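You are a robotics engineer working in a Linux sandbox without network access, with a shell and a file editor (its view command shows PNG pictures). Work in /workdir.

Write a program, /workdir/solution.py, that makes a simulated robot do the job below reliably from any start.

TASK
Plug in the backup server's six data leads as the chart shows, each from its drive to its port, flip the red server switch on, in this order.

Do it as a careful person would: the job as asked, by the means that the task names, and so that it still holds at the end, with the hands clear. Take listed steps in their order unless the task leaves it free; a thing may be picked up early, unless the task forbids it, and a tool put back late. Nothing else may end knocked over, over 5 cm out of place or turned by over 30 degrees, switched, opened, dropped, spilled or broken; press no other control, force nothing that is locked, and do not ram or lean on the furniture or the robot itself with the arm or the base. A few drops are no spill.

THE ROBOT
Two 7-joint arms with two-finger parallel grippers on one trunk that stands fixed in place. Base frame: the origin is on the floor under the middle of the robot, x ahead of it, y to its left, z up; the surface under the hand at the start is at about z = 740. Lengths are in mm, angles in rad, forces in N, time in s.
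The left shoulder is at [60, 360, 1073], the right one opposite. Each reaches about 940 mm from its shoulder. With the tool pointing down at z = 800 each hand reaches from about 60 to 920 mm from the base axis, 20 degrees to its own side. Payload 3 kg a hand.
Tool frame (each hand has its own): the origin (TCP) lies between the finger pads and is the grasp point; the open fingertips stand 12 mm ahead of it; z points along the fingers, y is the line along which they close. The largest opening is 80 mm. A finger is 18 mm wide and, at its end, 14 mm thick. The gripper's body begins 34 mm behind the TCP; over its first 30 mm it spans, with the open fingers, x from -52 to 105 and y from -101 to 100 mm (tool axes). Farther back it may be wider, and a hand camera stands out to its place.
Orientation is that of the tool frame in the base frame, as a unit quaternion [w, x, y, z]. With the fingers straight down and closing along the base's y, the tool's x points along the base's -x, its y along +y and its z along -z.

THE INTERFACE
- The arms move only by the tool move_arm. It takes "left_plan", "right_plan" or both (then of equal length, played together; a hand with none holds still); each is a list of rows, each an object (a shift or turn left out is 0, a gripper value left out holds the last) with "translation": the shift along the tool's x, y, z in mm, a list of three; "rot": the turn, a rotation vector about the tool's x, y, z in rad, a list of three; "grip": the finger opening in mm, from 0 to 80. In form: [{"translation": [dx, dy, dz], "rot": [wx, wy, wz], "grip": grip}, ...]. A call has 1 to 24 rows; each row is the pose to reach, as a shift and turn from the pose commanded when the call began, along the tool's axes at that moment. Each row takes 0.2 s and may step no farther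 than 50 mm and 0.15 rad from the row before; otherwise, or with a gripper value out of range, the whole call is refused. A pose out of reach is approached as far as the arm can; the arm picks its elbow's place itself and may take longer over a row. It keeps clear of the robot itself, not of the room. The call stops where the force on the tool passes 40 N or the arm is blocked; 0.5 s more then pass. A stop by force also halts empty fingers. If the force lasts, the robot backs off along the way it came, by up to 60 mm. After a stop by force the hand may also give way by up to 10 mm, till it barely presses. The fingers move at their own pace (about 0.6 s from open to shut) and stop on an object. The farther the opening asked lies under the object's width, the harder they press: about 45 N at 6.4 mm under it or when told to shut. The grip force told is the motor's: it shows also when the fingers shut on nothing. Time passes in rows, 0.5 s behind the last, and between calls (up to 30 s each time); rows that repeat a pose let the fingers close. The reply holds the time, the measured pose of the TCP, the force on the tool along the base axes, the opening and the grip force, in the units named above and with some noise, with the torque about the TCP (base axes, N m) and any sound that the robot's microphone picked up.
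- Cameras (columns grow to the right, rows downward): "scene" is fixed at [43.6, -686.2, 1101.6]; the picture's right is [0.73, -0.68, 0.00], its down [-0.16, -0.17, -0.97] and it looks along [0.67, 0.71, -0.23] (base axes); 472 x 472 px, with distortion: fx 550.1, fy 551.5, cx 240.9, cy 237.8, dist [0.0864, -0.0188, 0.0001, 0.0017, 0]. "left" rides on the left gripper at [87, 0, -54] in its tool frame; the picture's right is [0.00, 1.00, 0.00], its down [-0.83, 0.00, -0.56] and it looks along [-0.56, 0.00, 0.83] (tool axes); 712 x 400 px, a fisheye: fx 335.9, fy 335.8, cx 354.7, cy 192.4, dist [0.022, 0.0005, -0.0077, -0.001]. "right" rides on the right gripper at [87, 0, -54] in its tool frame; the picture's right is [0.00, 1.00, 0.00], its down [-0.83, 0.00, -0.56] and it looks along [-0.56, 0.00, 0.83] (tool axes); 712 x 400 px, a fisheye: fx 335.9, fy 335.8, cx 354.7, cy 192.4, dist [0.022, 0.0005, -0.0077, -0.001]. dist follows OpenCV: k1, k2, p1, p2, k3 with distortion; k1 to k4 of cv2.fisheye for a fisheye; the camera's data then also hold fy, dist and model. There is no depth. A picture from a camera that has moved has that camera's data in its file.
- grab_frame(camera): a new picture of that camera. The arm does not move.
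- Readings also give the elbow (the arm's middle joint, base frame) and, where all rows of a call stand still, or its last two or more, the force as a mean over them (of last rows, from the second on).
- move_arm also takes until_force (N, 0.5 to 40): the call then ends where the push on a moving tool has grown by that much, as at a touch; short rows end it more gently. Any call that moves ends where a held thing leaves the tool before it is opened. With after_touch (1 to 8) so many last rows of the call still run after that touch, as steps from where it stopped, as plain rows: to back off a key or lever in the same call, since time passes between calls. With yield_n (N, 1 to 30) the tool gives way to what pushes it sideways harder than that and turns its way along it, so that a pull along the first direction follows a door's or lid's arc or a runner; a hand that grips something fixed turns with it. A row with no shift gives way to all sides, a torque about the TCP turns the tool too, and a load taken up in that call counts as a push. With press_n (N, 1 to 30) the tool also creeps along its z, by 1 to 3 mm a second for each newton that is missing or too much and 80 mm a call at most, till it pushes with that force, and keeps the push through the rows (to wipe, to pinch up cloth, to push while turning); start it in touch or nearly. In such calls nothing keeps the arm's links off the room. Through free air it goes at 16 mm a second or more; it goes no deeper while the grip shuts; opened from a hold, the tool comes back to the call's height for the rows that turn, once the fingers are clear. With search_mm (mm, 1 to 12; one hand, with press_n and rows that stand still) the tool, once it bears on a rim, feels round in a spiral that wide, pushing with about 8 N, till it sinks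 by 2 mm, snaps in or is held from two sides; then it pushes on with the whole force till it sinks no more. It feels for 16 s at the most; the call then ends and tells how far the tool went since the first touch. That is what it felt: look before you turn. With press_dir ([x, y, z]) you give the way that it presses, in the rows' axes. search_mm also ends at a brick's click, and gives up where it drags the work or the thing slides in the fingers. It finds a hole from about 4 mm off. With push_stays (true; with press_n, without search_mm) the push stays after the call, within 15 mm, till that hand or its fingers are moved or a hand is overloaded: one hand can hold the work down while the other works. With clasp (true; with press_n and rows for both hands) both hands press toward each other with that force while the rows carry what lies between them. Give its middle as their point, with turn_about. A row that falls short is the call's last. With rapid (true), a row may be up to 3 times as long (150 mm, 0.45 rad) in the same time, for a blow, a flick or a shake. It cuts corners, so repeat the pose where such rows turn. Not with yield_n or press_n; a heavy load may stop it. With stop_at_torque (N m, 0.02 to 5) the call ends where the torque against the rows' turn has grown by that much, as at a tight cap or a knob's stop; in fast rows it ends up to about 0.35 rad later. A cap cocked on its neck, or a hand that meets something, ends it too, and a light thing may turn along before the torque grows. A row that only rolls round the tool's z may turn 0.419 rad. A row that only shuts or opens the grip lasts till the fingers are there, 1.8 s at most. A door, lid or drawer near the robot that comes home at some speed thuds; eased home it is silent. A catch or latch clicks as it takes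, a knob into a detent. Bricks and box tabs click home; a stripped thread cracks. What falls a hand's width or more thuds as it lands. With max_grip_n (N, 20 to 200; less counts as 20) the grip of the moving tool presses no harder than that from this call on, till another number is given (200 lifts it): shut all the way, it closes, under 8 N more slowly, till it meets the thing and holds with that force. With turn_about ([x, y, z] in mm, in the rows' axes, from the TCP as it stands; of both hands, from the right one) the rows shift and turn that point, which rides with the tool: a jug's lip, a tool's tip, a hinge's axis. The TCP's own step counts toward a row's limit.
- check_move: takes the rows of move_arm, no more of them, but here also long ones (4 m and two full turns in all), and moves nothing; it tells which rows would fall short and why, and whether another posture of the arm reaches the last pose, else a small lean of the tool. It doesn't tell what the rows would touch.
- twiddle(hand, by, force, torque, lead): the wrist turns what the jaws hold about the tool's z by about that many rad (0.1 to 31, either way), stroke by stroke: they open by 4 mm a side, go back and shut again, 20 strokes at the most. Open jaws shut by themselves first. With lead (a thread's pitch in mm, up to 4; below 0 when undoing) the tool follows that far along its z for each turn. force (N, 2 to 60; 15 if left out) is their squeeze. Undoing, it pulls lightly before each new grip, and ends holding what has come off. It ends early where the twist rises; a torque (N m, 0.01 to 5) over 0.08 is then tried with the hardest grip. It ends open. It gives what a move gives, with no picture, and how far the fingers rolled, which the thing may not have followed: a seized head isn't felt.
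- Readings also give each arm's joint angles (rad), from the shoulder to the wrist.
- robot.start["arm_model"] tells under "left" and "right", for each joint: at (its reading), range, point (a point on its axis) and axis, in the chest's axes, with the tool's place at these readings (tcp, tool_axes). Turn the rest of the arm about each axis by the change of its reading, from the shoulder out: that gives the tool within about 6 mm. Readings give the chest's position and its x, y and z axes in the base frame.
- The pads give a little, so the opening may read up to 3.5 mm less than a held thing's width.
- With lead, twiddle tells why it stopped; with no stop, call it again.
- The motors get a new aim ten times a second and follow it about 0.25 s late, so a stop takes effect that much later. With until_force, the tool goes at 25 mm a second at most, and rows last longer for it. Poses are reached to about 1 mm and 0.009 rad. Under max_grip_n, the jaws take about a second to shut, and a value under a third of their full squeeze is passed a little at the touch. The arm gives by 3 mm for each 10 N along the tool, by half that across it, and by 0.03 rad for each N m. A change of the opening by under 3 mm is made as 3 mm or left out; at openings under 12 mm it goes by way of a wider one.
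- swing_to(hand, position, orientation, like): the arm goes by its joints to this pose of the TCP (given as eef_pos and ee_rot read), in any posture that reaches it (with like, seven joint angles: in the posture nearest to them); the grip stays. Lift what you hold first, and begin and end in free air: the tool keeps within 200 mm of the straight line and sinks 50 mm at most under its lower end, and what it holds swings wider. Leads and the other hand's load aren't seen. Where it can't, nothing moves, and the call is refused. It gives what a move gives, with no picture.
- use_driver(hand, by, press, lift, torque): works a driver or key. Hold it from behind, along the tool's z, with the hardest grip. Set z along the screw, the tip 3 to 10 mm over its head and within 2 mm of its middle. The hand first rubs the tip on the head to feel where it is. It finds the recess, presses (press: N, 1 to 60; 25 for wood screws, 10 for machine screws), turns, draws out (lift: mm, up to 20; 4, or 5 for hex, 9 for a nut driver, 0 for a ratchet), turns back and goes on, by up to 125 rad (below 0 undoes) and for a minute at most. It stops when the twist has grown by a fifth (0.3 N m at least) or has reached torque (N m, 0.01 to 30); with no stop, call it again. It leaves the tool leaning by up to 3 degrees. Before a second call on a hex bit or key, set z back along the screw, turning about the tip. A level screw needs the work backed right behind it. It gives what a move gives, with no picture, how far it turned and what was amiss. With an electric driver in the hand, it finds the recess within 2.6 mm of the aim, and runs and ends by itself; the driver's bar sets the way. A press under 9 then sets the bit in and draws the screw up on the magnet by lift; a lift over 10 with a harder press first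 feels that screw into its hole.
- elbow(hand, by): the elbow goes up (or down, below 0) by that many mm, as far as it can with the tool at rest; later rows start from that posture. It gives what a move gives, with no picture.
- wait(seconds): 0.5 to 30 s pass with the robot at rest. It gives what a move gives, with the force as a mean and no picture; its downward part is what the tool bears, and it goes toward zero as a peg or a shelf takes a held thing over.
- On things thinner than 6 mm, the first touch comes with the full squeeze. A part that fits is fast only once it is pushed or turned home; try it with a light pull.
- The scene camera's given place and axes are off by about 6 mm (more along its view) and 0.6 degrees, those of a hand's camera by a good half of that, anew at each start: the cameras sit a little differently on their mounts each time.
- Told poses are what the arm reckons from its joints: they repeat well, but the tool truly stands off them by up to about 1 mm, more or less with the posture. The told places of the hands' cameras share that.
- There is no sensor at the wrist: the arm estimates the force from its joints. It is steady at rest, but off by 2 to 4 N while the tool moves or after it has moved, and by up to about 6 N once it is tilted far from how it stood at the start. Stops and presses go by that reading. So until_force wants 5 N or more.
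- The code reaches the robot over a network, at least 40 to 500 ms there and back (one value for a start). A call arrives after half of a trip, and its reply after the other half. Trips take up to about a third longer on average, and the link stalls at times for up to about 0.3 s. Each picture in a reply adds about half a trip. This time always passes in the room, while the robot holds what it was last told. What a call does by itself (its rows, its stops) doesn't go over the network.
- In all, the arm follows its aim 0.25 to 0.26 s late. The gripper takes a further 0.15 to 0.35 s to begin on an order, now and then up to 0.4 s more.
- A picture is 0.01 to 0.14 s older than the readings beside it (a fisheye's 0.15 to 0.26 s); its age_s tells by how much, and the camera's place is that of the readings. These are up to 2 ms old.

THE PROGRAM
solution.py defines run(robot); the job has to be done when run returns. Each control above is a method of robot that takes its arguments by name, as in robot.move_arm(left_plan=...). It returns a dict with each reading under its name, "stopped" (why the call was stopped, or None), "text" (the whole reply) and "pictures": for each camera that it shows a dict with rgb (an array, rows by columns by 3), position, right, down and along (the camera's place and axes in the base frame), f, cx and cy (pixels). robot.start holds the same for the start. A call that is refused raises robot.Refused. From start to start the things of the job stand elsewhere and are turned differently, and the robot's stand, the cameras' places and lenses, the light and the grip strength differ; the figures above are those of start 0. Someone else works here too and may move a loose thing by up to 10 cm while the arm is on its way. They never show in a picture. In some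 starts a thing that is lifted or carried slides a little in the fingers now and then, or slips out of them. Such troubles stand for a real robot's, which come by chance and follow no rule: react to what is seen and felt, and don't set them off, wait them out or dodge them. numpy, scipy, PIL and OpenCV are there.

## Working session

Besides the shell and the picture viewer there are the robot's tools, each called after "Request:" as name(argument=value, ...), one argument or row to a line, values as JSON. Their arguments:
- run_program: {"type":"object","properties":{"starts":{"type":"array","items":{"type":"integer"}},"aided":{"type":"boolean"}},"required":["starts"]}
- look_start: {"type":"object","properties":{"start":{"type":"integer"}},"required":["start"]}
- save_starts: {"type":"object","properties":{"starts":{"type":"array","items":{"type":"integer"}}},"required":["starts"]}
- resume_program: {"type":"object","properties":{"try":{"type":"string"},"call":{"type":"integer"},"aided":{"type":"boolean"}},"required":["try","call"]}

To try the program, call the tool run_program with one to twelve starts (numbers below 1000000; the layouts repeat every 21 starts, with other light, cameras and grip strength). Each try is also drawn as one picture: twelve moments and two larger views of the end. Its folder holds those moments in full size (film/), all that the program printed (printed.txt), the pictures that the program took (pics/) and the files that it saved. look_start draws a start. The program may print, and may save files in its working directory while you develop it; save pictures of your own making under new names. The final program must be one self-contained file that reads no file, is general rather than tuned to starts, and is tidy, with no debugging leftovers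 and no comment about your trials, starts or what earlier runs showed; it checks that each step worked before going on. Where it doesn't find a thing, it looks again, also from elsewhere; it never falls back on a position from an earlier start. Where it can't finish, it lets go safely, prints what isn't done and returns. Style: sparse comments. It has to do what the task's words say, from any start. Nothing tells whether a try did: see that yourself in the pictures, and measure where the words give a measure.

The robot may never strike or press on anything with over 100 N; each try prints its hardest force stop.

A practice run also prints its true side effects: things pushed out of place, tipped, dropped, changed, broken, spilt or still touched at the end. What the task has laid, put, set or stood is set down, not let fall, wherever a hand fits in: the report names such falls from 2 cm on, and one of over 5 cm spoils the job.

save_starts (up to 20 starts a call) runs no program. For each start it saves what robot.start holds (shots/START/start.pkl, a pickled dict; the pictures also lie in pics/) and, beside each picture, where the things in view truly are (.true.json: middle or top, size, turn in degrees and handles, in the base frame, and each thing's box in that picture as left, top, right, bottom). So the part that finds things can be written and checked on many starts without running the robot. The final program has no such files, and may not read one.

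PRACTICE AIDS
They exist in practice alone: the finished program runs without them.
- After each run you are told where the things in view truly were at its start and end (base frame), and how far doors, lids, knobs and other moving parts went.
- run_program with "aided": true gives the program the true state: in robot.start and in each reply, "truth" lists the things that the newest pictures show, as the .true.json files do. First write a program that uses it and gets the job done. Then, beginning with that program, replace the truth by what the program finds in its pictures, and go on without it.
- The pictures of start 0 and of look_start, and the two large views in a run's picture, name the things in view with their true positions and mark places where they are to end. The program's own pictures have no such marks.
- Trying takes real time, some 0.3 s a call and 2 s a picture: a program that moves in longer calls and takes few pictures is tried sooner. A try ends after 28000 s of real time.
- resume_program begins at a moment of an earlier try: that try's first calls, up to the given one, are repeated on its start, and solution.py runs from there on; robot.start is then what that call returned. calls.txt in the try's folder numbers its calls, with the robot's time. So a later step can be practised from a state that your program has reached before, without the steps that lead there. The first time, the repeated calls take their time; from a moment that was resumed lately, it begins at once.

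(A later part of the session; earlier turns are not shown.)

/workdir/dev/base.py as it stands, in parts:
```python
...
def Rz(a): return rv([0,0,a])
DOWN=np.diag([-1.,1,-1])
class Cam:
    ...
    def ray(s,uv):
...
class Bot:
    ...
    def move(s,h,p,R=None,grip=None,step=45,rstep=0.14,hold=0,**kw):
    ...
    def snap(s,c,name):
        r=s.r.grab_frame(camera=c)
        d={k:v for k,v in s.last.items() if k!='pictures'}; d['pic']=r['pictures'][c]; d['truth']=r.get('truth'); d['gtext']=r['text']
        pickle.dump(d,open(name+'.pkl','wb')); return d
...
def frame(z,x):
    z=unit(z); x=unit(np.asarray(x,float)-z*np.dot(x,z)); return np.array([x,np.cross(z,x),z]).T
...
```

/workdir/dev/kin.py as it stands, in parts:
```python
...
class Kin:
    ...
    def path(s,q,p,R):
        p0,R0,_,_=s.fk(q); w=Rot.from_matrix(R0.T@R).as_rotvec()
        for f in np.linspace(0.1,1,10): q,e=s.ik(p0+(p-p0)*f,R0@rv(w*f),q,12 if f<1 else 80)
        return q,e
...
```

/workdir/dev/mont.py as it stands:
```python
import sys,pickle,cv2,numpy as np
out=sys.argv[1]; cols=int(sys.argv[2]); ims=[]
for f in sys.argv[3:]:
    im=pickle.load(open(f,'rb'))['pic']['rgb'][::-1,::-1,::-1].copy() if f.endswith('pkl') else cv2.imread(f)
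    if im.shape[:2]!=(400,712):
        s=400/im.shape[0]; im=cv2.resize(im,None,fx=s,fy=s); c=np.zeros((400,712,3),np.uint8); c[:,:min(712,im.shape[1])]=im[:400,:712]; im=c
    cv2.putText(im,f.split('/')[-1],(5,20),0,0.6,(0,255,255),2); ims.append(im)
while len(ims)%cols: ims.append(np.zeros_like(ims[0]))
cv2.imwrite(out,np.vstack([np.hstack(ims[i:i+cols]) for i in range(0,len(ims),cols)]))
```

View /workdir/v/a.png

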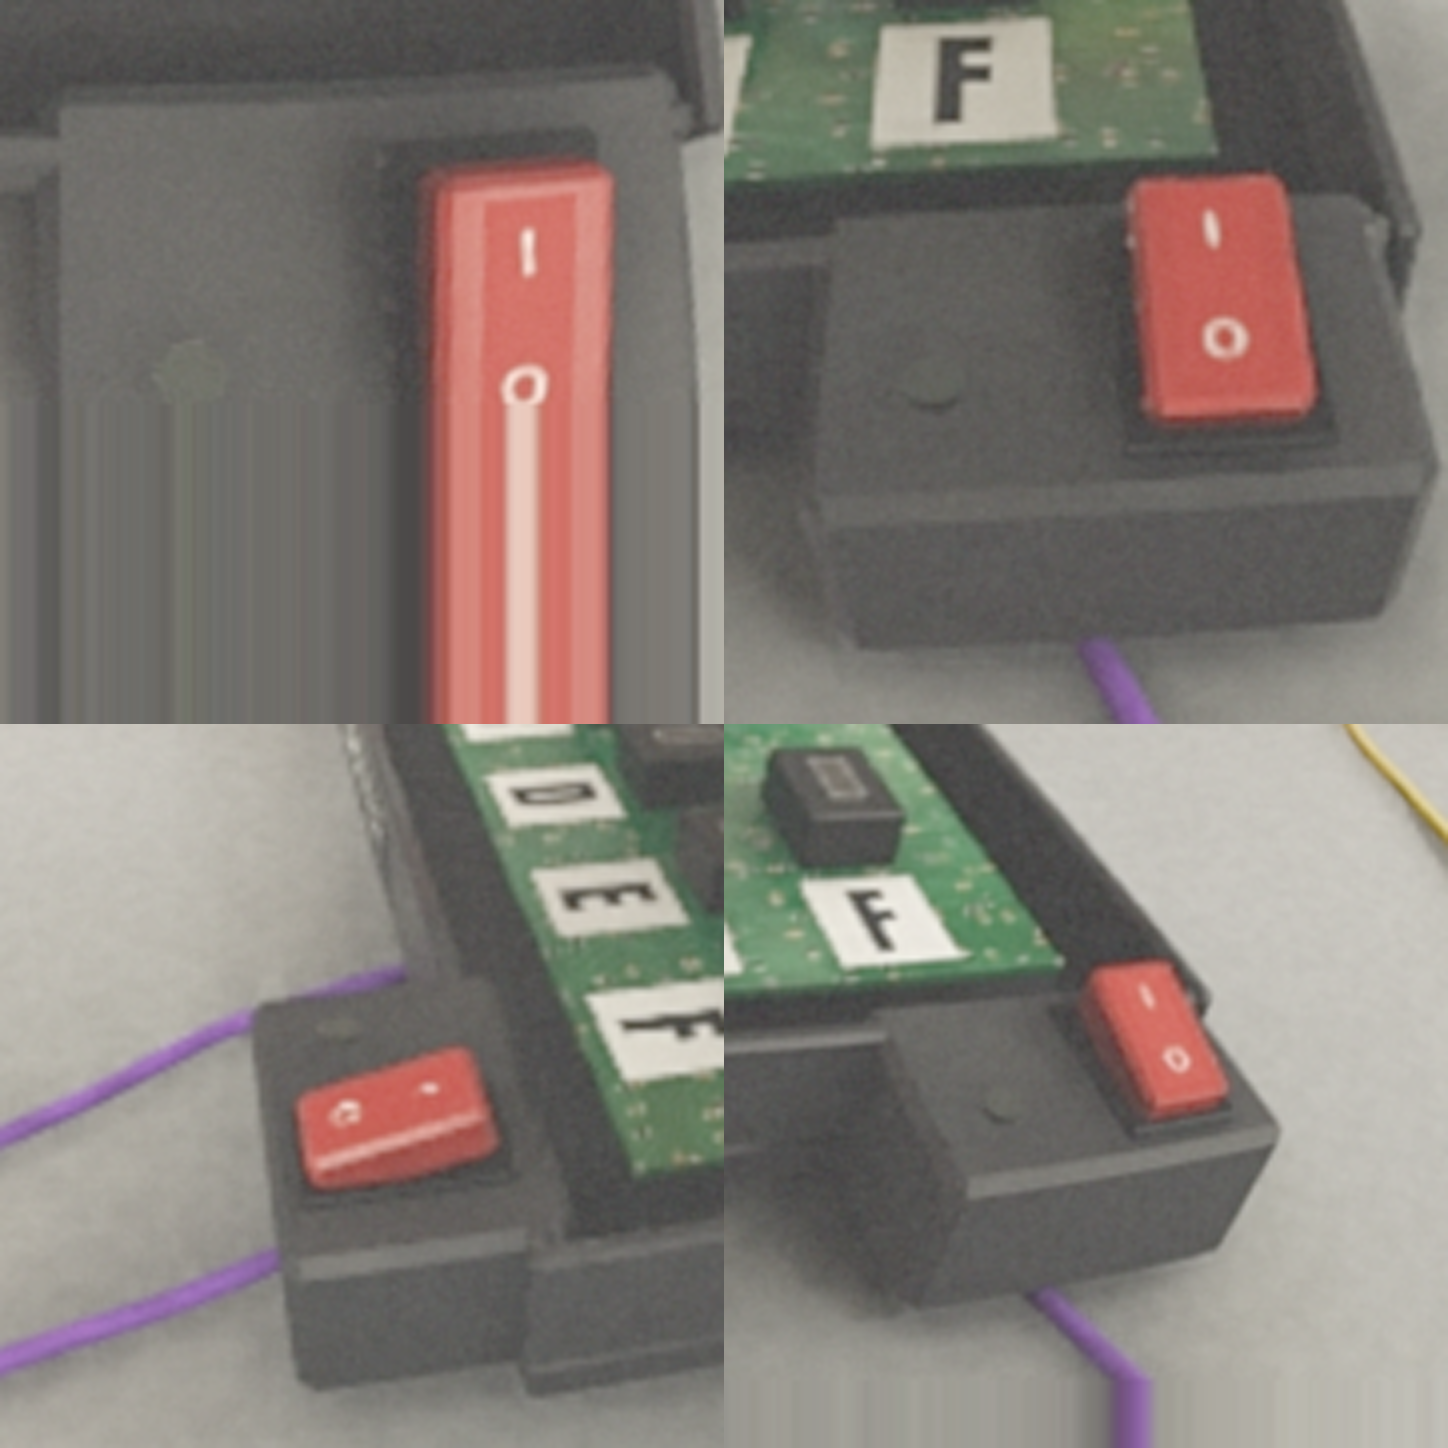

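```bash
cd /workdir; cat > dev/m4.py <<'E'
import sys; sys.path.insert(0,'/workdir/dev')
from ba import *
pose,C=pickle.load(open('dev/cams17.pkl','rb'))
o=np.r_[pose[:2],0]; Rs=Rz(pose[2])
ctr={'r7':((287,11),(0,0)),'r10':((360,181),(724,0)),'r11':((383,175),(0,724)),'r9':((160,74),(724,724))}
def tri(**k):
    A=np.zeros((3,3));b=np.zeros(3);L=[]
    for n,p in k.items():
        u,off=ctr[n]; q=np.array(u)+90-((np.array(p)-off+.5)/4-.5); d=C[n].ray(q); M=np.eye(3)-np.outer(d,d); A+=M; b+=M@C[n].pos; L.append((M,C[n].pos))
    P=np.linalg.solve(A,b); return ((P-o)@Rs).round(1),[round(float(np.linalg.norm(M@(P-c))),2) for M,c in L]
print('I',tri(r7=(528,252),r10=(1212,230),r11=(429,1089),r9=(1146,996)))
print('O',tri(r7=(524,386),r10=(1226,339),r11=(346,1112),r9=(1176,1058)))
print('lamp',tri(r7=(190,372),r10=(930,384),r11=(338,1026),r9=(998,1108)))
print('blk front left top',tri(r10=(818,495),r11=(262,1003),r9=(968,1180)))
print('blk front right top',tri(r10=(1420,462),r11=(303,1262),r9=(1266,1128)))
print('blk front right edge',tri(r10=(1420,492),r9=(1270,1146)))
print('blk front left edge',tri(r10=(822,525),r9=(970,1198)))
print('blk front right bottom',tri(r10=(1380,615),r9=(1218,1248)))
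print('rocker far right',tri(r10=(1280,177),r11=(482,1105),r9=(1170,965)))
print('rocker near right',tri(r10=(1316,408),r11=(312,1165),r9=(1228,1095)))
print('rocker near left',tri(r10=(1150,410),r11=(300,1097),r9=(1153,1106)))
print('wall top front',tri(r10=(780,268),r9=(800,1045)))
E
python dev/m4.py
```

```text
I (array([ -73.9, -124.8,  783.4]), [0.06, 0.12, 0.07, 0.09])
O (array([ -85.3, -124.7,  781. ]), [0.17, 0.24, 0.16, 0.03])
lamp (array([-83.1, -97.4, 774. ]), [0.65, 0.17, 0.57, 0.34])
blk front left top (array([-94.8, -87.5, 773. ]), [0.06, 0.27, 0.31])
blk front right top (array([ -93.9, -142.2,  771.6]), [0.62, 0.26, 0.53])
blk front right edge (array([ -95.2, -143.2,  768.6]), [0.03, 0.03])
blk front left edge (array([-97. , -87.7, 771.4]), [0.03, 0.03])
blk front right bottom (array([ -96.6, -142.6,  747.3]), [0.01, 0.01])
rocker far right (array([ -68.6, -131.8,  785.1]), [0.29, 0.67, 0.47])
rocker near right (array([ -91.5, -132. ,  778.4]), [0.53, 0.8, 0.38])
rocker near left (array([ -91.4, -117.6,  778.6]), [0.13, 0.27, 0.38])
wall top front (array([-54.4, -78.2, 762.1]), [0.55, 0.55])
```

```bash
cd /workdir; cat > dev/ex5.py <<'E'
def run(robot):
    b=Bot(robot)
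    o=np.array([621.8,-57.0,0.]); Rs=Rz(0.1)
    W=lambda p:o+Rs@np.array(p,float)
    ph=np.radians(48); X,Y,Z=np.eye(3)
    def lean(side,ph=ph): return frame(-np.sin(ph)*side-np.cos(ph)*Z,side)
    def shots(n):
        for c in('left','right','scene'): d=b.snap(c,n+c[0])
    def low(c,n):
        d=b.snap(c,n); ts=[t for t in d['truth'] if t['name']=='yellow plug']; t=min(ts,key=lambda t:t['centre'][2]); print(n,t['centre'],t['yaw'],t['tilt']); return np.array(t['centre'],float)
    t=[t for t in robot.start['truth'] if t['name']=='yellow plug'][0]; print(t)
    ya=np.radians(t['yaw']-90); a=np.array([np.cos(ya),np.sin(ya),0]); c=np.array(t['centre'],float)-1.5*a
    R=frame([0,0,-1],a)
    b.move('left',[380,330,1000],lean(Y))
    b.move('right',c+[0,0,60],R,grip=36)
    b.move('right',c+[0,0,8],R,step=15)
    b.move('right',b.cmd['right'][0],R,grip=0,hold=4)
    b.move('right',c+[-60,0,200],R,step=25)
    b.move('right',[430,-200,1230],R,step=25)
    b.move('right',[430,-100,1230],Rz(np.pi/2)@DOWN,step=25)
    b.move('left',[430,60,900],lean(Y),grip=50)
    b.last=robot.wait(seconds=3)
    p=low('left','h1')
    g=p+Z*9.5+Y*3
    b.move('left',g+Y*40,step=20); p=low('left','h2'); g=p+Z*9.5+Y*3
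    b.move('left',g,step=10,hold=2); shots('g1')
    b.move('left',g,grip=0,hold=5); print('grip',b.last['left_grip_width'],b.last['left_grasp_force'])
    shots('g2')
    b.move('right',[430,-200,1100],step=25)
    b.move('left',[430,50,1120],lean(Y,np.radians(75)),step=25)
    shots('g3')
    b.move('right',[430,-140,950],step=25)
    shots('g4')
    b.move('right',b.cmd['right'][0],grip=60,hold=4)
    b.move('right',[430,-220,1050],step=25)
    b.last=robot.wait(seconds=3)
    shots('g5')
    b.move('right',[300,-100,930],lean(-X),grip=50)
    p=low('right','h3'); g=p+Z*9.5-X*3
    b.move('right',g-X*40,step=20); p=low('right','h4'); g=p+Z*9.5-X*3
    b.move('right',g,step=10,hold=2); shots('g6')
    b.move('right',g,grip=0,hold=5); print('grip',b.last['right_grip_width'],b.last['right_grasp_force'])
    shots('g7')
E
cat dev/base.py dev/ex5.py > solution.py
```

```text
(no output)
```

Request:
run_program(
  starts=[17],
  aided=true,
)

```text
start 17: the program ran to its end; ended at 55 s after 47 calls; force stops 3, the hardest at 40 N; side effects: none; picture: runs/008_start17/film.png
truly, at the start (base frame, mm): red data lead middle [651.0, 130.0, 744.0]; red plug middle [574.0, 208.0, 746.0], turned -124.0 degrees; red plug middle [548.0, 168.0, 746.0], turned -123.0 degrees; yellow data lead middle [708.0, -391.0, 743.0]; yellow plug middle [609.0, -345.0, 746.0], turned -102.0 degrees; yellow plug middle [599.0, -392.0, 746.0], turned -102.0 degrees; green data lead middle [707.0, 401.0, 743.0]; green plug middle [606.0, 442.0, 746.0], turned -99.0 degrees; green plug middle [598.0, 395.0, 746.0], turned -99.0 degrees; blue data lead middle [719.0, -524.0, 743.0]; blue plug middle [622.0, -474.0, 746.0], turned -105.0 degrees; blue plug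 middle [610.0, -520.0, 746.0], turned -105.0 degrees; white data lead middle [589.0, 208.0, 743.0]; white plug middle [502.0, 274.0, 746.0], turned -115.0 degrees; white plug middle [482.0, 230.0, 746.0], turned -115.0 degrees; purple data lead middle [531.0, -152.0, 743.0]
truly, at the end (base frame, mm): red data lead middle [651.0, 130.0, 744.0]; red plug middle [574.0, 208.0, 746.0], turned -124.0 degrees; red plug middle [548.0, 168.0, 746.0], turned -123.0 degrees; yellow data lead middle [445.0, -67.0, 745.0]; yellow plug middle [413.0, -163.0, 748.0], turned 148.0 degrees; yellow plug middle [451.0, -170.0, 748.0], turned -172.0 degrees; green data lead middle [707.0, 401.0, 743.0]; green plug middle [606.0, 442.0, 746.0], turned -99.0 degrees; green plug middle [598.0, 395.0, 746.0], turned -99.0 degrees; blue data lead middle [719.0, -524.0, 743.0]; blue plug middle [622.0, -474.0, 746.0], turned -105.0 degrees; blue plug middle [610.0, -520.0, 746.0], turned -105.0 degrees; white data lead middle [589.0, 208.0, 743.0]; white plug middle [502.0, 274.0, 746.0], turned -115.0 degrees; white plug middle [482.0, 230.0, 746.0], turned -115.0 degrees; purple data lead middle [530.0, -161.0, 743.0]
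truly, parts that move: red server switch turns from 0 (shut) to 26 (open) degrees: -0 at the start, -0 to -0 on the way, -0 at the end
{'name': 'yellow plug', 'centre': [609.0, -345.0, 746.0], 'size': [17.0, 12.0, 41.0], 'yaw': -102.0, 'tilt': 90, 'foot_top_z': [740.0, 752.0]}
h1 [440.0, -37.0, 875.0] 172.0 3
h2 [440.0, -37.0, 875.0] 172.0 3
grip 16.4 40.8
STOP stopped in row 8 (left hand): the held thing left the tool; the commanded pose is now the measured one
h3 [413.0, -163.0, 748.0] 148.0 97
STOP stopped in row 10 (right hand): the force on the tool passed its limit at 40 N (the readings are from after the stop); the commanded pose is now the measured one
h4 [413.0, -163.0, 748.0] 148.0 97
STOP stopped in row 4 (right hand): the force on the tool passed its limit at 40 N (the readings are from after the stop); the commanded pose is now the measured one
STOP stopped in row 2 (right hand): the force on the tool passed its limit at 40 N (the readings are from after the stop); the commanded pose is now the measured one
grip 59.9 0.0
```

```bash
cd /workdir; cat runs/008_start17/calls.txt | cut -c1-200; python dev/mont.py v/b.png 2 runs/008_start17/{h2,g1l,g1r,g2l,g3l,g3r}.pkl;  python - <<'E'
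import pickle,cv2,numpy as np
cv2.imwrite('v/a.png',np.hstack([pickle.load(open(f'runs/008_start17/{n}s.pkl','rb'))['pic']['rgb'][:,:,::-1] for n in('g1','g3','g4')]))
E
```

```text
1 3.2 s move_arm
2 5.4 s move_arm
3 6.8 s move_arm
4 8.8 s move_arm
5 11.2 s move_arm
6 14.6 s move_arm
7 17.9 s move_arm
8 19.9 s move_arm
9 23.5 s wait
10 23.6 s grab_frame
11 24.9 s move_arm
12 25.0 s grab_frame
13 27.0 s move_arm
14 27.1 s grab_frame
15 27.3 s grab_frame
16 27.5 s grab_frame
17 30.2 s move_arm
18 30.3 s grab_frame
19 30.5 s grab_frame
20 30.6 s grab_frame
21 32.7 s move_arm
22 34.8 s move_arm
23 34.9 s grab_frame
24 35.1 s grab_frame
25 35.3 s grab_frame
26 37.3 s move_arm
27 37.4 s grab_frame
28 37.6 s grab_frame
29 37.7 s grab_frame
30 39.8 s move_arm
31 41.6 s move_arm
32 45.2 s wait
33 45.3 s grab_frame
34 45.5 s grab_frame
35 45.6 s grab_frame
36 49.1 s move_arm
37 49.2 s grab_frame
38 51.9 s move_arm
39 52.0 s grab_frame
40 53.4 s move_arm
41 53.5 s grab_frame
42 53.6 s grab_frame
43 53.8 s grab_frame
44 54.8 s move_arm
45 54.9 s grab_frame
46 55.0 s grab_frame
47 55.2 s grab_frame
```

View /workdir/v/b.png

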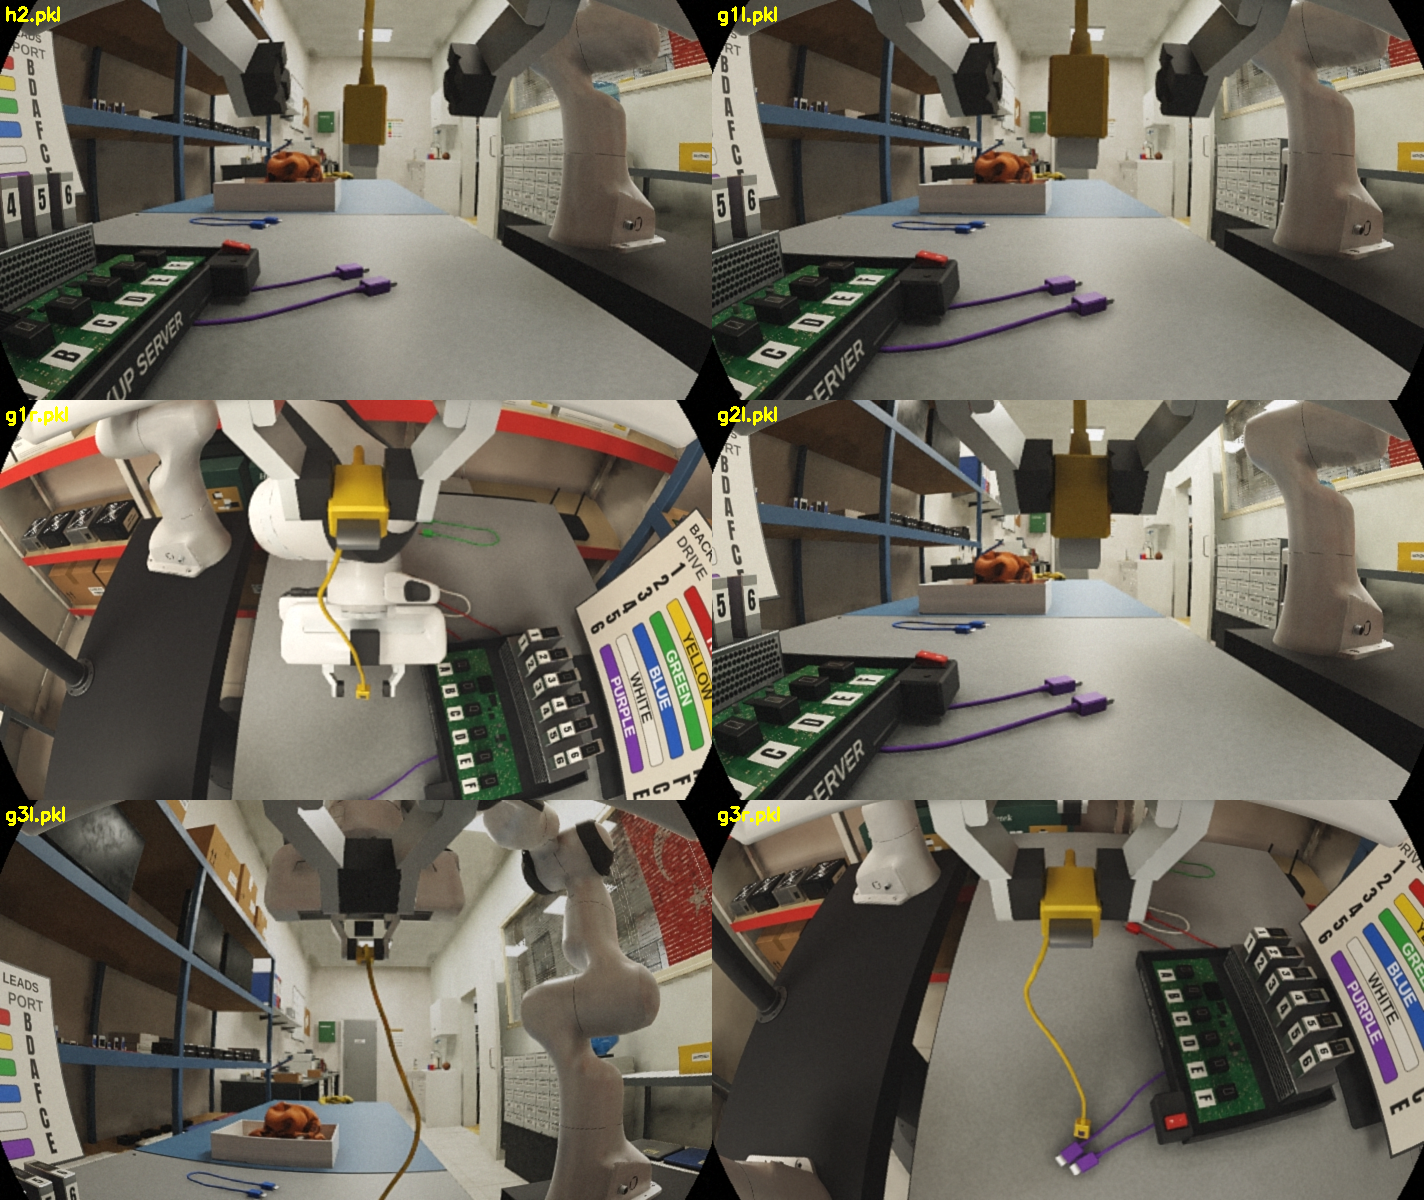

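View /workdir/v/a.png

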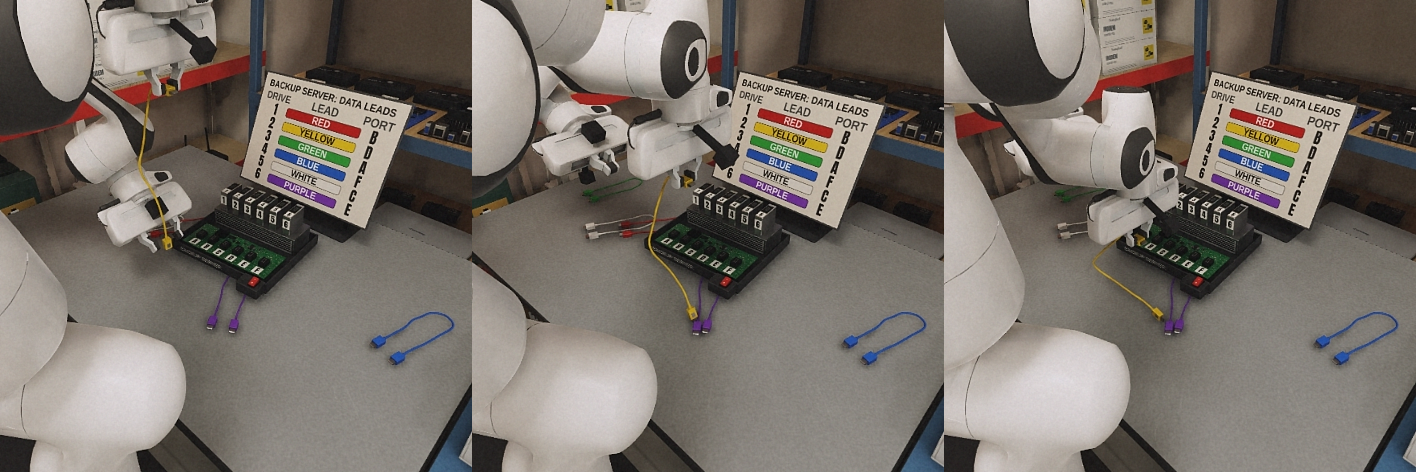

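```bash
cd /workdir; cat > dev/ex6.py <<'E'
def run(robot):
    b=Bot(robot)
    ph=np.radians(48); X,Y,Z=np.eye(3)
    def lean(side,ph=ph): return frame(-np.sin(ph)*side-np.cos(ph)*Z,side)
    p0=b.cmd['left'][0].copy()
    for i in range(1,11):
        b.move('left',p0+(np.array([430,50,1120])-p0)*i/10,lean(Y,np.radians(48+2.7*i)),step=25)
        b.snap('left',f'a{i}'); print(i,b.last['time'],b.last['left_grip_width'],b.last['left_grasp_force'],b.last['left_wrist_force'])
E
cat dev/base.py dev/ex6.py > solution.py
```

```text
(no output)
```

Request:
resume_program(
  try="008_start17",
  call=21,
  aided=true,
)

```text
start 17: the program ran to its end; ended at 45 s after 20 calls; force stops 0; side effects: nas yellow lead a is still touched; picture: runs/009_start17/film.png
truly, at the start (base frame, mm): red data lead middle [651.0, 130.0, 744.0]; red plug middle [574.0, 208.0, 746.0], turned -124.0 degrees; red plug middle [548.0, 168.0, 746.0], turned -123.0 degrees; yellow data lead middle [708.0, -391.0, 743.0]; yellow plug middle [609.0, -345.0, 746.0], turned -102.0 degrees; yellow plug middle [599.0, -392.0, 746.0], turned -102.0 degrees; green data lead middle [707.0, 401.0, 743.0]; green plug middle [606.0, 442.0, 746.0], turned -99.0 degrees; green plug middle [598.0, 395.0, 746.0], turned -99.0 degrees; blue data lead middle [719.0, -524.0, 743.0]; blue plug middle [622.0, -474.0, 746.0], turned -105.0 degrees; blue plug middle [610.0, -520.0, 746.0], turned -105.0 degrees; white data lead middle [589.0, 208.0, 743.0]; white plug middle [502.0, 274.0, 746.0], turned -115.0 degrees; white plug middle [482.0, 230.0, 746.0], turned -115.0 degrees; purple data lead middle [531.0, -152.0, 743.0]
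truly, at the end (base frame, mm): red data lead middle [651.0, 130.0, 744.0]; red plug middle [574.0, 208.0, 746.0], turned -124.0 degrees; red plug middle [548.0, 168.0, 746.0], turned -123.0 degrees; yellow data lead middle [423.0, -146.0, 941.0]; yellow plug middle [430.0, -201.0, 1091.0], turned 0.0 degrees; yellow plug middle [447.0, -186.0, 760.0], turned 162.0 degrees; green data lead middle [707.0, 401.0, 743.0]; green plug middle [606.0, 442.0, 746.0], turned -99.0 degrees; green plug middle [598.0, 395.0, 746.0], turned -99.0 degrees; blue data lead middle [719.0, -524.0, 743.0]; blue plug middle [622.0, -474.0, 746.0], turned -105.0 degrees; blue plug middle [610.0, -520.0, 746.0], turned -105.0 degrees; white data lead middle [589.0, 208.0, 743.0]; white plug middle [502.0, 274.0, 746.0], turned -115.0 degrees; white plug middle [482.0, 230.0, 746.0], turned -115.0 degrees; purple data lead middle [530.0, -160.0, 743.0]
1 33.7 16.2 41.1 [-2.2, 1.4, -1.5]
2 35.1 16.2 41.0 [-0.5, -0.3, -1.4]
3 36.2 16.2 40.9 [1.0, 0.5, 0.0]
4 37.5 16.2 40.2 [-0.3, 0.6, -1.0]
STOP stopped in row 2 (left hand): the held thing left the tool; the commanded pose is now the measured one
5 38.8 0.0 28.9 [-1.7, 0.6, -0.2]
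6 39.8 0.0 29.4 [-2.6, 3.0, -2.0]
7 41.0 0.0 29.5 [-0.1, 1.1, -2.4]
8 42.1 0.0 29.8 [0.3, 0.7, 0.7]
9 43.3 0.0 29.4 [-1.6, 2.0, -0.7]
10 44.5 0.0 29.7 [-0.2, 0.4, -2.6]
```

```bash
cd /workdir; python dev/mont.py v/b.png 2 runs/009_start17/a{1,2,3,4,5,6}.pkl
```

```text
(no output)
```

View /workdir/v/b.png

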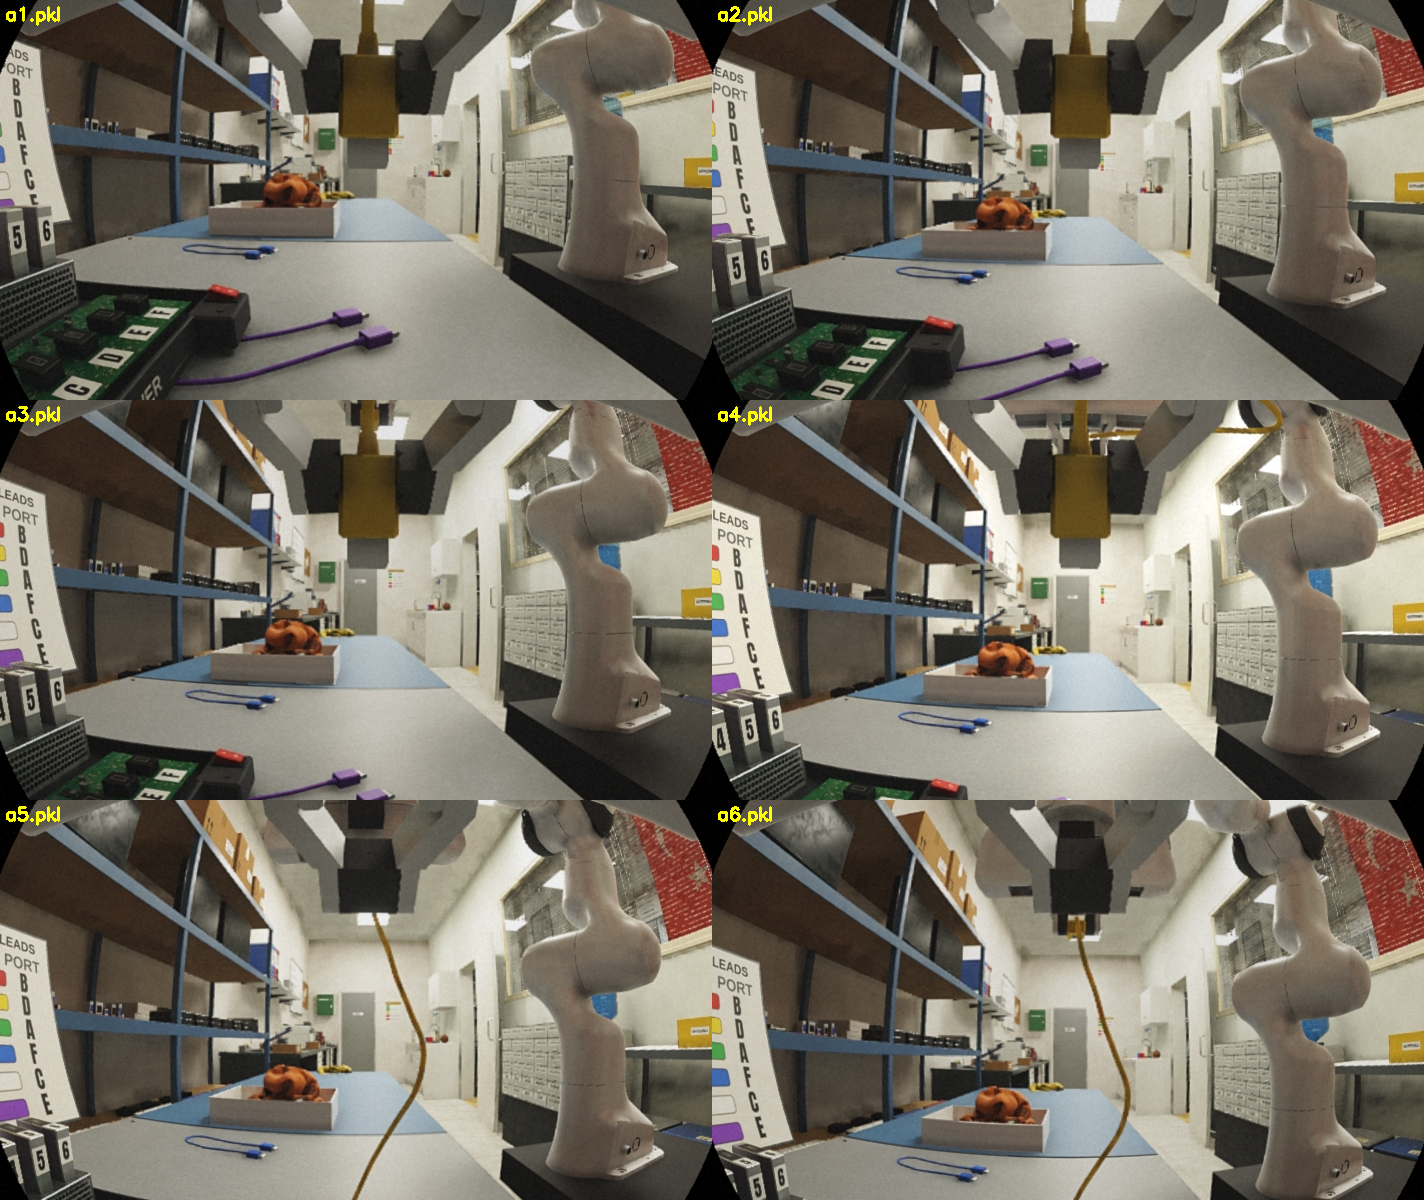

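```bash
cd /workdir; cat > dev/ex6.py <<'E'
def run(robot):
    b=Bot(robot)
    ph=np.radians(48); X,Y,Z=np.eye(3)
    def lean(side,ph=ph): return frame(-np.sin(ph)*side-np.cos(ph)*Z,side)
    def shots(n):
        for c in('left','right','scene'): d=b.snap(c,n+c[0])
    def low(c,n):
        d=b.snap(c,n); ts=[t for t in d['truth'] if t['name']=='yellow plug']; t=min(ts,key=lambda t:t['centre'][2]); print(n,t['centre'],t['yaw'],t['tilt']); return np.array(t['centre'],float)
    for k in range(3):
        b.move('left',[430,120,900],lean(Y),grip=50)
        b.move('right',[430,-100,1230],Rz(np.pi/2)@DOWN,step=25)
        b.last=robot.wait(seconds=3)
        p=low('left','h1')
        g=p+Z*9.5+Y*3
        b.move('left',g+Y*40,step=20); p=low('left','h2'); g=p+Z*9.5+Y*3
        b.move('left',g,step=10,hold=2)
        b.move('left',g,grip=0,hold=5); print('grip',b.last['left_grip_width'],b.last['left_grasp_force'])
        b.move('right',[430,-200,1100],step=25)
        b.move('left',[430,50,1120],lean(Y,np.radians(75)),step=25)
        if b.last['left_grip_width']>10: break
    else: return
    shots('g3')
    b.move('right',[430,-140,950],step=25)
    shots('g4')
    b.move('right',b.cmd['right'][0],grip=60,hold=4)
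    b.move('right',[430,-220,1050],step=25)
    b.last=robot.wait(seconds=3)
    shots('g5')
    b.move('right',[300,-100,930],lean(-X),grip=50)
    p=low('right','h3'); g=p+Z*9.5-X*3
    if p[2]<800: return
    b.move('right',g-X*40,step=20); p=low('right','h4'); g=p+Z*9.5-X*3
    b.move('right',g,step=10,hold=2); shots('g6')
    b.move('right',g,grip=0,hold=5); print('grip',b.last['right_grip_width'],b.last['right_grasp_force'])
    shots('g7')
E
cat dev/base.py dev/ex6.py > solution.py
```

```text
(no output)
```

Request:
resume_program(
  try="008_start17",
  call=22,
  aided=true,
)

```text
start 17: the program ran to its end; ended at 94 s after 45 calls; force stops 0; side effects: nas yellow lead a is still touched; nas yellow lead b is still touched; nas yellow lead is still touched; picture: runs/010_start17/film.png
truly, at the start (base frame, mm): red data lead middle [651.0, 130.0, 744.0]; red plug middle [574.0, 208.0, 746.0], turned -124.0 degrees; red plug middle [548.0, 168.0, 746.0], turned -123.0 degrees; yellow data lead middle [708.0, -391.0, 743.0]; yellow plug middle [609.0, -345.0, 746.0], turned -102.0 degrees; yellow plug middle [599.0, -392.0, 746.0], turned -102.0 degrees; green data lead middle [707.0, 401.0, 743.0]; green plug middle [606.0, 442.0, 746.0], turned -99.0 degrees; green plug middle [598.0, 395.0, 746.0], turned -99.0 degrees; blue data lead middle [719.0, -524.0, 743.0]; blue plug middle [622.0, -474.0, 746.0], turned -105.0 degrees; blue plug middle [610.0, -520.0, 746.0], turned -105.0 degrees; white data lead middle [589.0, 208.0, 743.0]; white plug middle [502.0, 274.0, 746.0], turned -115.0 degrees; white plug middle [482.0, 230.0, 746.0], turned -115.0 degrees; purple data lead middle [531.0, -152.0, 743.0]
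truly, at the end (base frame, mm): red data lead middle [651.0, 130.0, 744.0]; red plug middle [574.0, 208.0, 746.0], turned -124.0 degrees; red plug middle [548.0, 168.0, 746.0], turned -123.0 degrees; yellow data lead middle [406.0, 30.0, 1016.0]; yellow plug middle [412.0, 9.0, 825.0], turned -66.0 degrees; yellow plug middle [430.0, 35.0, 1115.0], turned 179.0 degrees; green data lead middle [707.0, 401.0, 743.0]; green plug middle [606.0, 442.0, 746.0], turned -99.0 degrees; green plug middle [598.0, 395.0, 746.0], turned -99.0 degrees; blue data lead middle [719.0, -524.0, 743.0]; blue plug middle [622.0, -474.0, 746.0], turned -105.0 degrees; blue plug middle [610.0, -520.0, 746.0], turned -105.0 degrees; white data lead middle [589.0, 208.0, 743.0]; white plug middle [502.0, 274.0, 746.0], turned -115.0 degrees; white plug middle [482.0, 230.0, 746.0], turned -115.0 degrees; purple data lead middle [524.0, -180.0, 743.0]
truly, parts that move: red server switch turns from 0 (shut) to 26 (open) degrees: -0 at the start, -0 to -0 on the way, -0 at the end
h1 [435.0, -30.0, 878.0] -179.0 17
h2 [435.0, -30.0, 878.0] -179.0 17
grip 16.0 40.3
STOP stopped in row 4 (left hand): the held thing left the tool; the commanded pose is now the measured one
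h1 [436.0, -29.0, 877.0] -179.0 17
h2 [436.0, -29.0, 877.0] -179.0 17
grip 16.0 41.1
h3 [406.0, 11.0, 825.0] -66.0 12
h4 [406.0, 9.0, 825.0] -65.0 12
grip 19.3 40.8
```

```bash
cd /workdir; python dev/mont.py v/b.png 2 runs/010_start17/{h2,g3l,g4l,g5l,h4,g6r}.pkl;  python - <<'E'
import pickle,cv2,numpy as np
cv2.imwrite('v/a.png',np.hstack([pickle.load(open(f'runs/010_start17/{n}s.pkl','rb'))['pic']['rgb'][:,:,::-1] for n in('g3','g4','g5')]))
E
```

```text
(no output)
```

View /workdir/v/b.png

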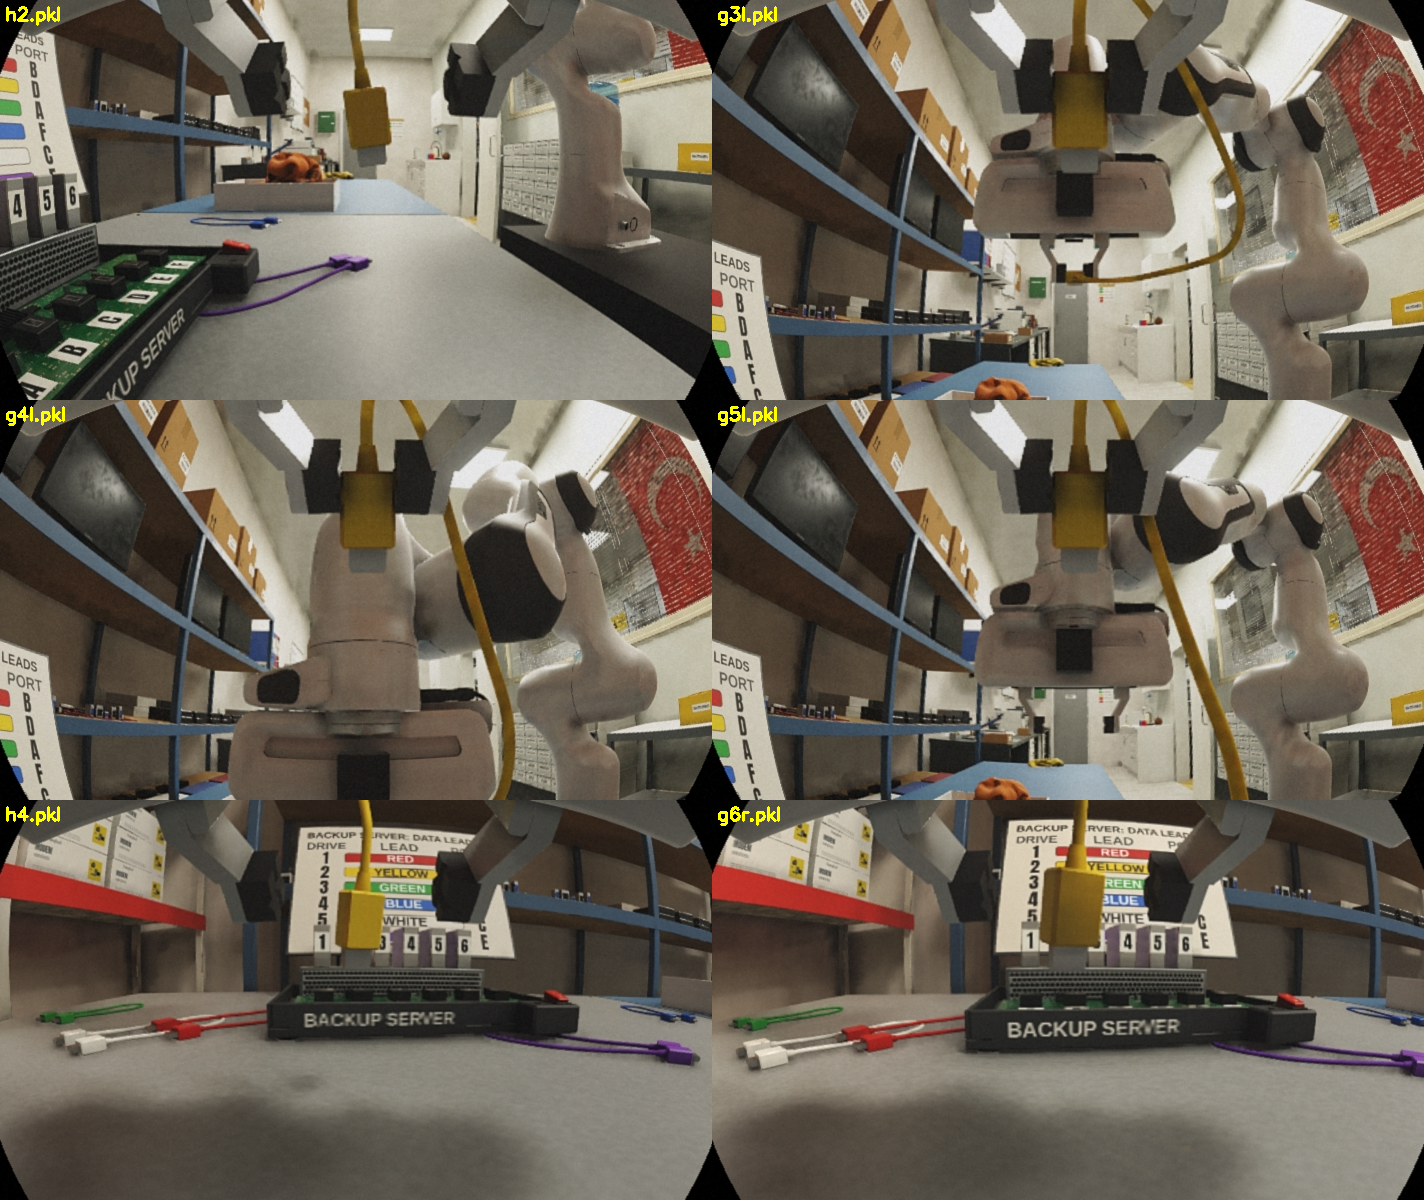

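View /workdir/v/a.png

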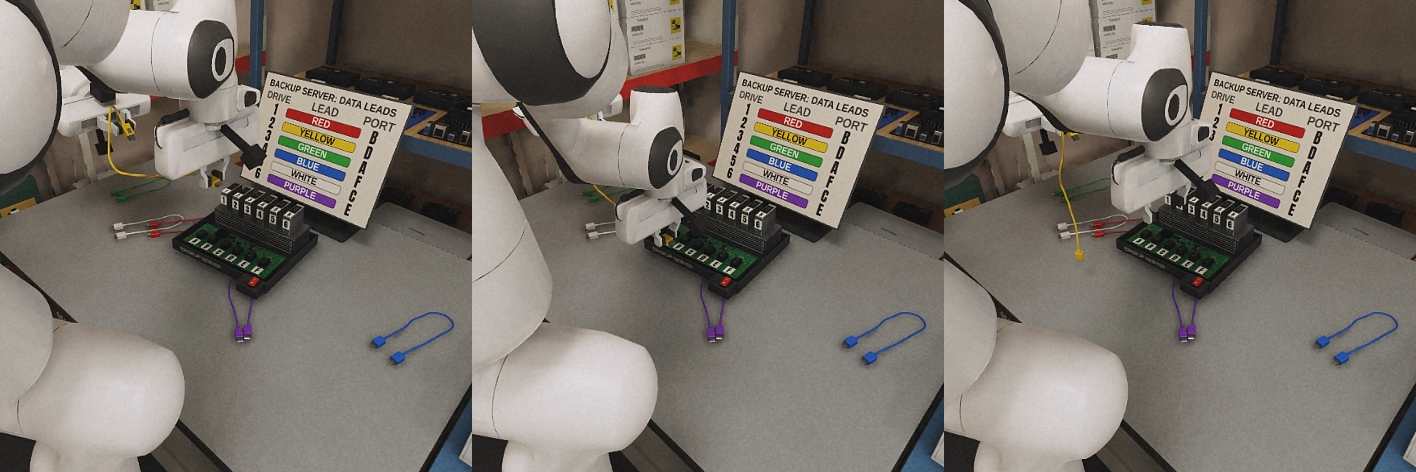

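```bash
cd /workdir; tail -22 runs/010_start17/calls.txt; cat > dev/ex6.py <<'E'
def run(robot):
    b=Bot(robot)
    o=np.array([621.8,-57.0,0.]); Rs=Rz(0.1)
    W=lambda p:o+Rs@np.array(p,float)
    ph=np.radians(48); X,Y,Z=np.eye(3)
    def lean(side,ph=ph): return frame(-np.sin(ph)*side-np.cos(ph)*Z,side)
    def shots(n):
        for c in('left','right'): d=b.snap(c,n+c[0])
        print(n,[(t['centre'],t['yaw'],t['tilt']) for t in d['truth'] if t['name']=='yellow plug'])
    def low(c,n):
        d=b.snap(c,n); ts=[t for t in d['truth'] if t['name']=='yellow plug']; t=min(ts,key=lambda t:t['centre'][2]); print(n,t['centre'],t['yaw'],t['tilt']); return np.array(t['centre'],float),np.radians(t['yaw'])
    b.move('left',b.cmd['left'][0]+[0,0,100],step=25)
    b.move('right',[420,-180,1000],lean(-Y),grip=50)
    p,ya=low('right','h3'); s=np.array([np.cos(ya),np.sin(ya),0]); g=p+Z*9.5+s*3
    for i,da in enumerate((-.6,0,.4)):
        s2=Rz(da)@s; b.move('right',g+s2*50+Z*30,lean(s2,.5),hold=2); b.snap('right',f'v{i}')
    b.move('right',g+s*40,lean(s),step=20); p,ya=low('right','h4'); g=p+Z*9.5+s*3
    b.move('right',g,step=10,hold=2); shots('g6')
    b.move('right',g,grip=0,hold=5); print('grip',b.last['right_grip_width'],b.last['right_grasp_force'])
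    shots('g7')
    b.move('right',[380,-60,980],lean(-Rs[:,0]),step=25)
    b.move('left',[470,60,980],lean(Rs[:,1]),step=25,hold=2); shots('m1')
    b.move('right',[380,-40,980],step=25)
    b.move('left',[400,110,980],step=25,hold=2); shots('m2')
    print(b.last['left_grip_width'],b.last['right_grip_width'])
E
cat dev/base.py dev/ex6.py > solution.py
```

```text
46 73.4 s move_arm
47 73.5 s grab_frame
48 73.7 s grab_frame
49 73.8 s grab_frame
50 76.1 s move_arm
51 77.9 s move_arm
52 81.5 s wait
53 81.7 s grab_frame
54 81.8 s grab_frame
55 82.0 s grab_frame
56 85.4 s move_arm
57 85.6 s grab_frame
58 88.1 s move_arm
59 88.2 s grab_frame
60 90.3 s move_arm
61 90.4 s grab_frame
62 90.6 s grab_frame
63 90.8 s grab_frame
64 93.0 s move_arm
65 93.1 s grab_frame
66 93.3 s grab_frame
67 93.5 s grab_frame
```

Request:
resume_program(
  try="010_start17",
  call=55,
  aided=true,
)

```text
start 17: the program ran to its end; ended at 112 s after 25 calls; force stops 1, the hardest at 40 N; side effects: nas yellow lead b is still touched; picture: runs/011_start17/film.png
truly, at the start (base frame, mm): red data lead middle [651.0, 130.0, 744.0]; red plug middle [574.0, 208.0, 746.0], turned -124.0 degrees; red plug middle [548.0, 168.0, 746.0], turned -123.0 degrees; yellow data lead middle [708.0, -391.0, 743.0]; yellow plug middle [609.0, -345.0, 746.0], turned -102.0 degrees; yellow plug middle [599.0, -392.0, 746.0], turned -102.0 degrees; green data lead middle [707.0, 401.0, 743.0]; green plug middle [606.0, 442.0, 746.0], turned -99.0 degrees; green plug middle [598.0, 395.0, 746.0], turned -99.0 degrees; blue data lead middle [719.0, -524.0, 743.0]; blue plug middle [622.0, -474.0, 746.0], turned -105.0 degrees; blue plug middle [610.0, -520.0, 746.0], turned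 -105.0 degrees; white data lead middle [589.0, 208.0, 743.0]; white plug middle [502.0, 274.0, 746.0], turned -115.0 degrees; white plug middle [482.0, 230.0, 746.0], turned -115.0 degrees; purple data lead middle [531.0, -152.0, 743.0]
truly, at the end (base frame, mm): red data lead middle [651.0, 130.0, 744.0]; red plug middle [548.0, 168.0, 746.0], turned -123.0 degrees; yellow data lead middle [302.0, -111.0, 816.0]; yellow plug middle [391.0, -137.0, 748.0], turned -23.0 degrees; yellow plug middle [382.0, -64.0, 912.0], turned 146.0 degrees; green data lead middle [707.0, 401.0, 743.0]; blue data lead middle [719.0, -524.0, 743.0]; blue plug middle [622.0, -474.0, 746.0], turned -105.0 degrees; blue plug middle [610.0, -520.0, 746.0], turned -105.0 degrees; white data lead middle [589.0, 208.0, 743.0]; purple data lead middle [516.0, -199.0, 743.0]; purple plug middle [438.0, -282.0, 746.0], turned -35.0 degrees; purple plug middle [463.0, -281.0, 746.0], turned -50.0 degrees; red server switch middle [557.0, -190.0, 779.0], turned to -0.0 degrees (shut 0.0, open 26.0); backup server middle [665.0, -53.0, 799.0], turned -84.0 degrees
truly, parts that move: red server switch turns from 0 (shut) to 26 (open) degrees: -0 at the start, -0 to -0 on the way, -0 at the end
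h3 [401.0, -112.0, 748.0] 35.0 79
STOP stopped in row 4 (right hand): the force on the tool passed its limit at 40 N (the readings are from after the stop); the commanded pose is now the measured one
h4 [401.0, -112.0, 748.0] 35.0 79
g6 [([390.0, -115.0, 748.0], 35.0, 79), ([410.0, -104.0, 749.0], 62.0, 90)]
grip 23.2 41.2
g7 [([392.0, -119.0, 748.0], 28.0, 79), ([409.0, -104.0, 747.0], 48.0, 90)]
SHORT ['right hand out of reach, approached as far as the arm can: row 13 (row 13: joint 7 at its end (1 is at the shoulder); short by 6.0 mm and 0.07 rad)']
m1 [([390.0, -137.0, 748.0], 21.0, 90), ([386.0, -73.0, 896.0], 147.0, 92)]
SHORT ['right hand out of reach, approached as far as the arm can: row 2 (row 2: joint 7 at its end (1 is at the shoulder); short by 20.0 mm and 0.017 rad)']
m2 [([391.0, -137.0, 748.0], -23.0, 90), ([382.0, -64.0, 912.0], 146.0, 92)]
0.0 23.2
```

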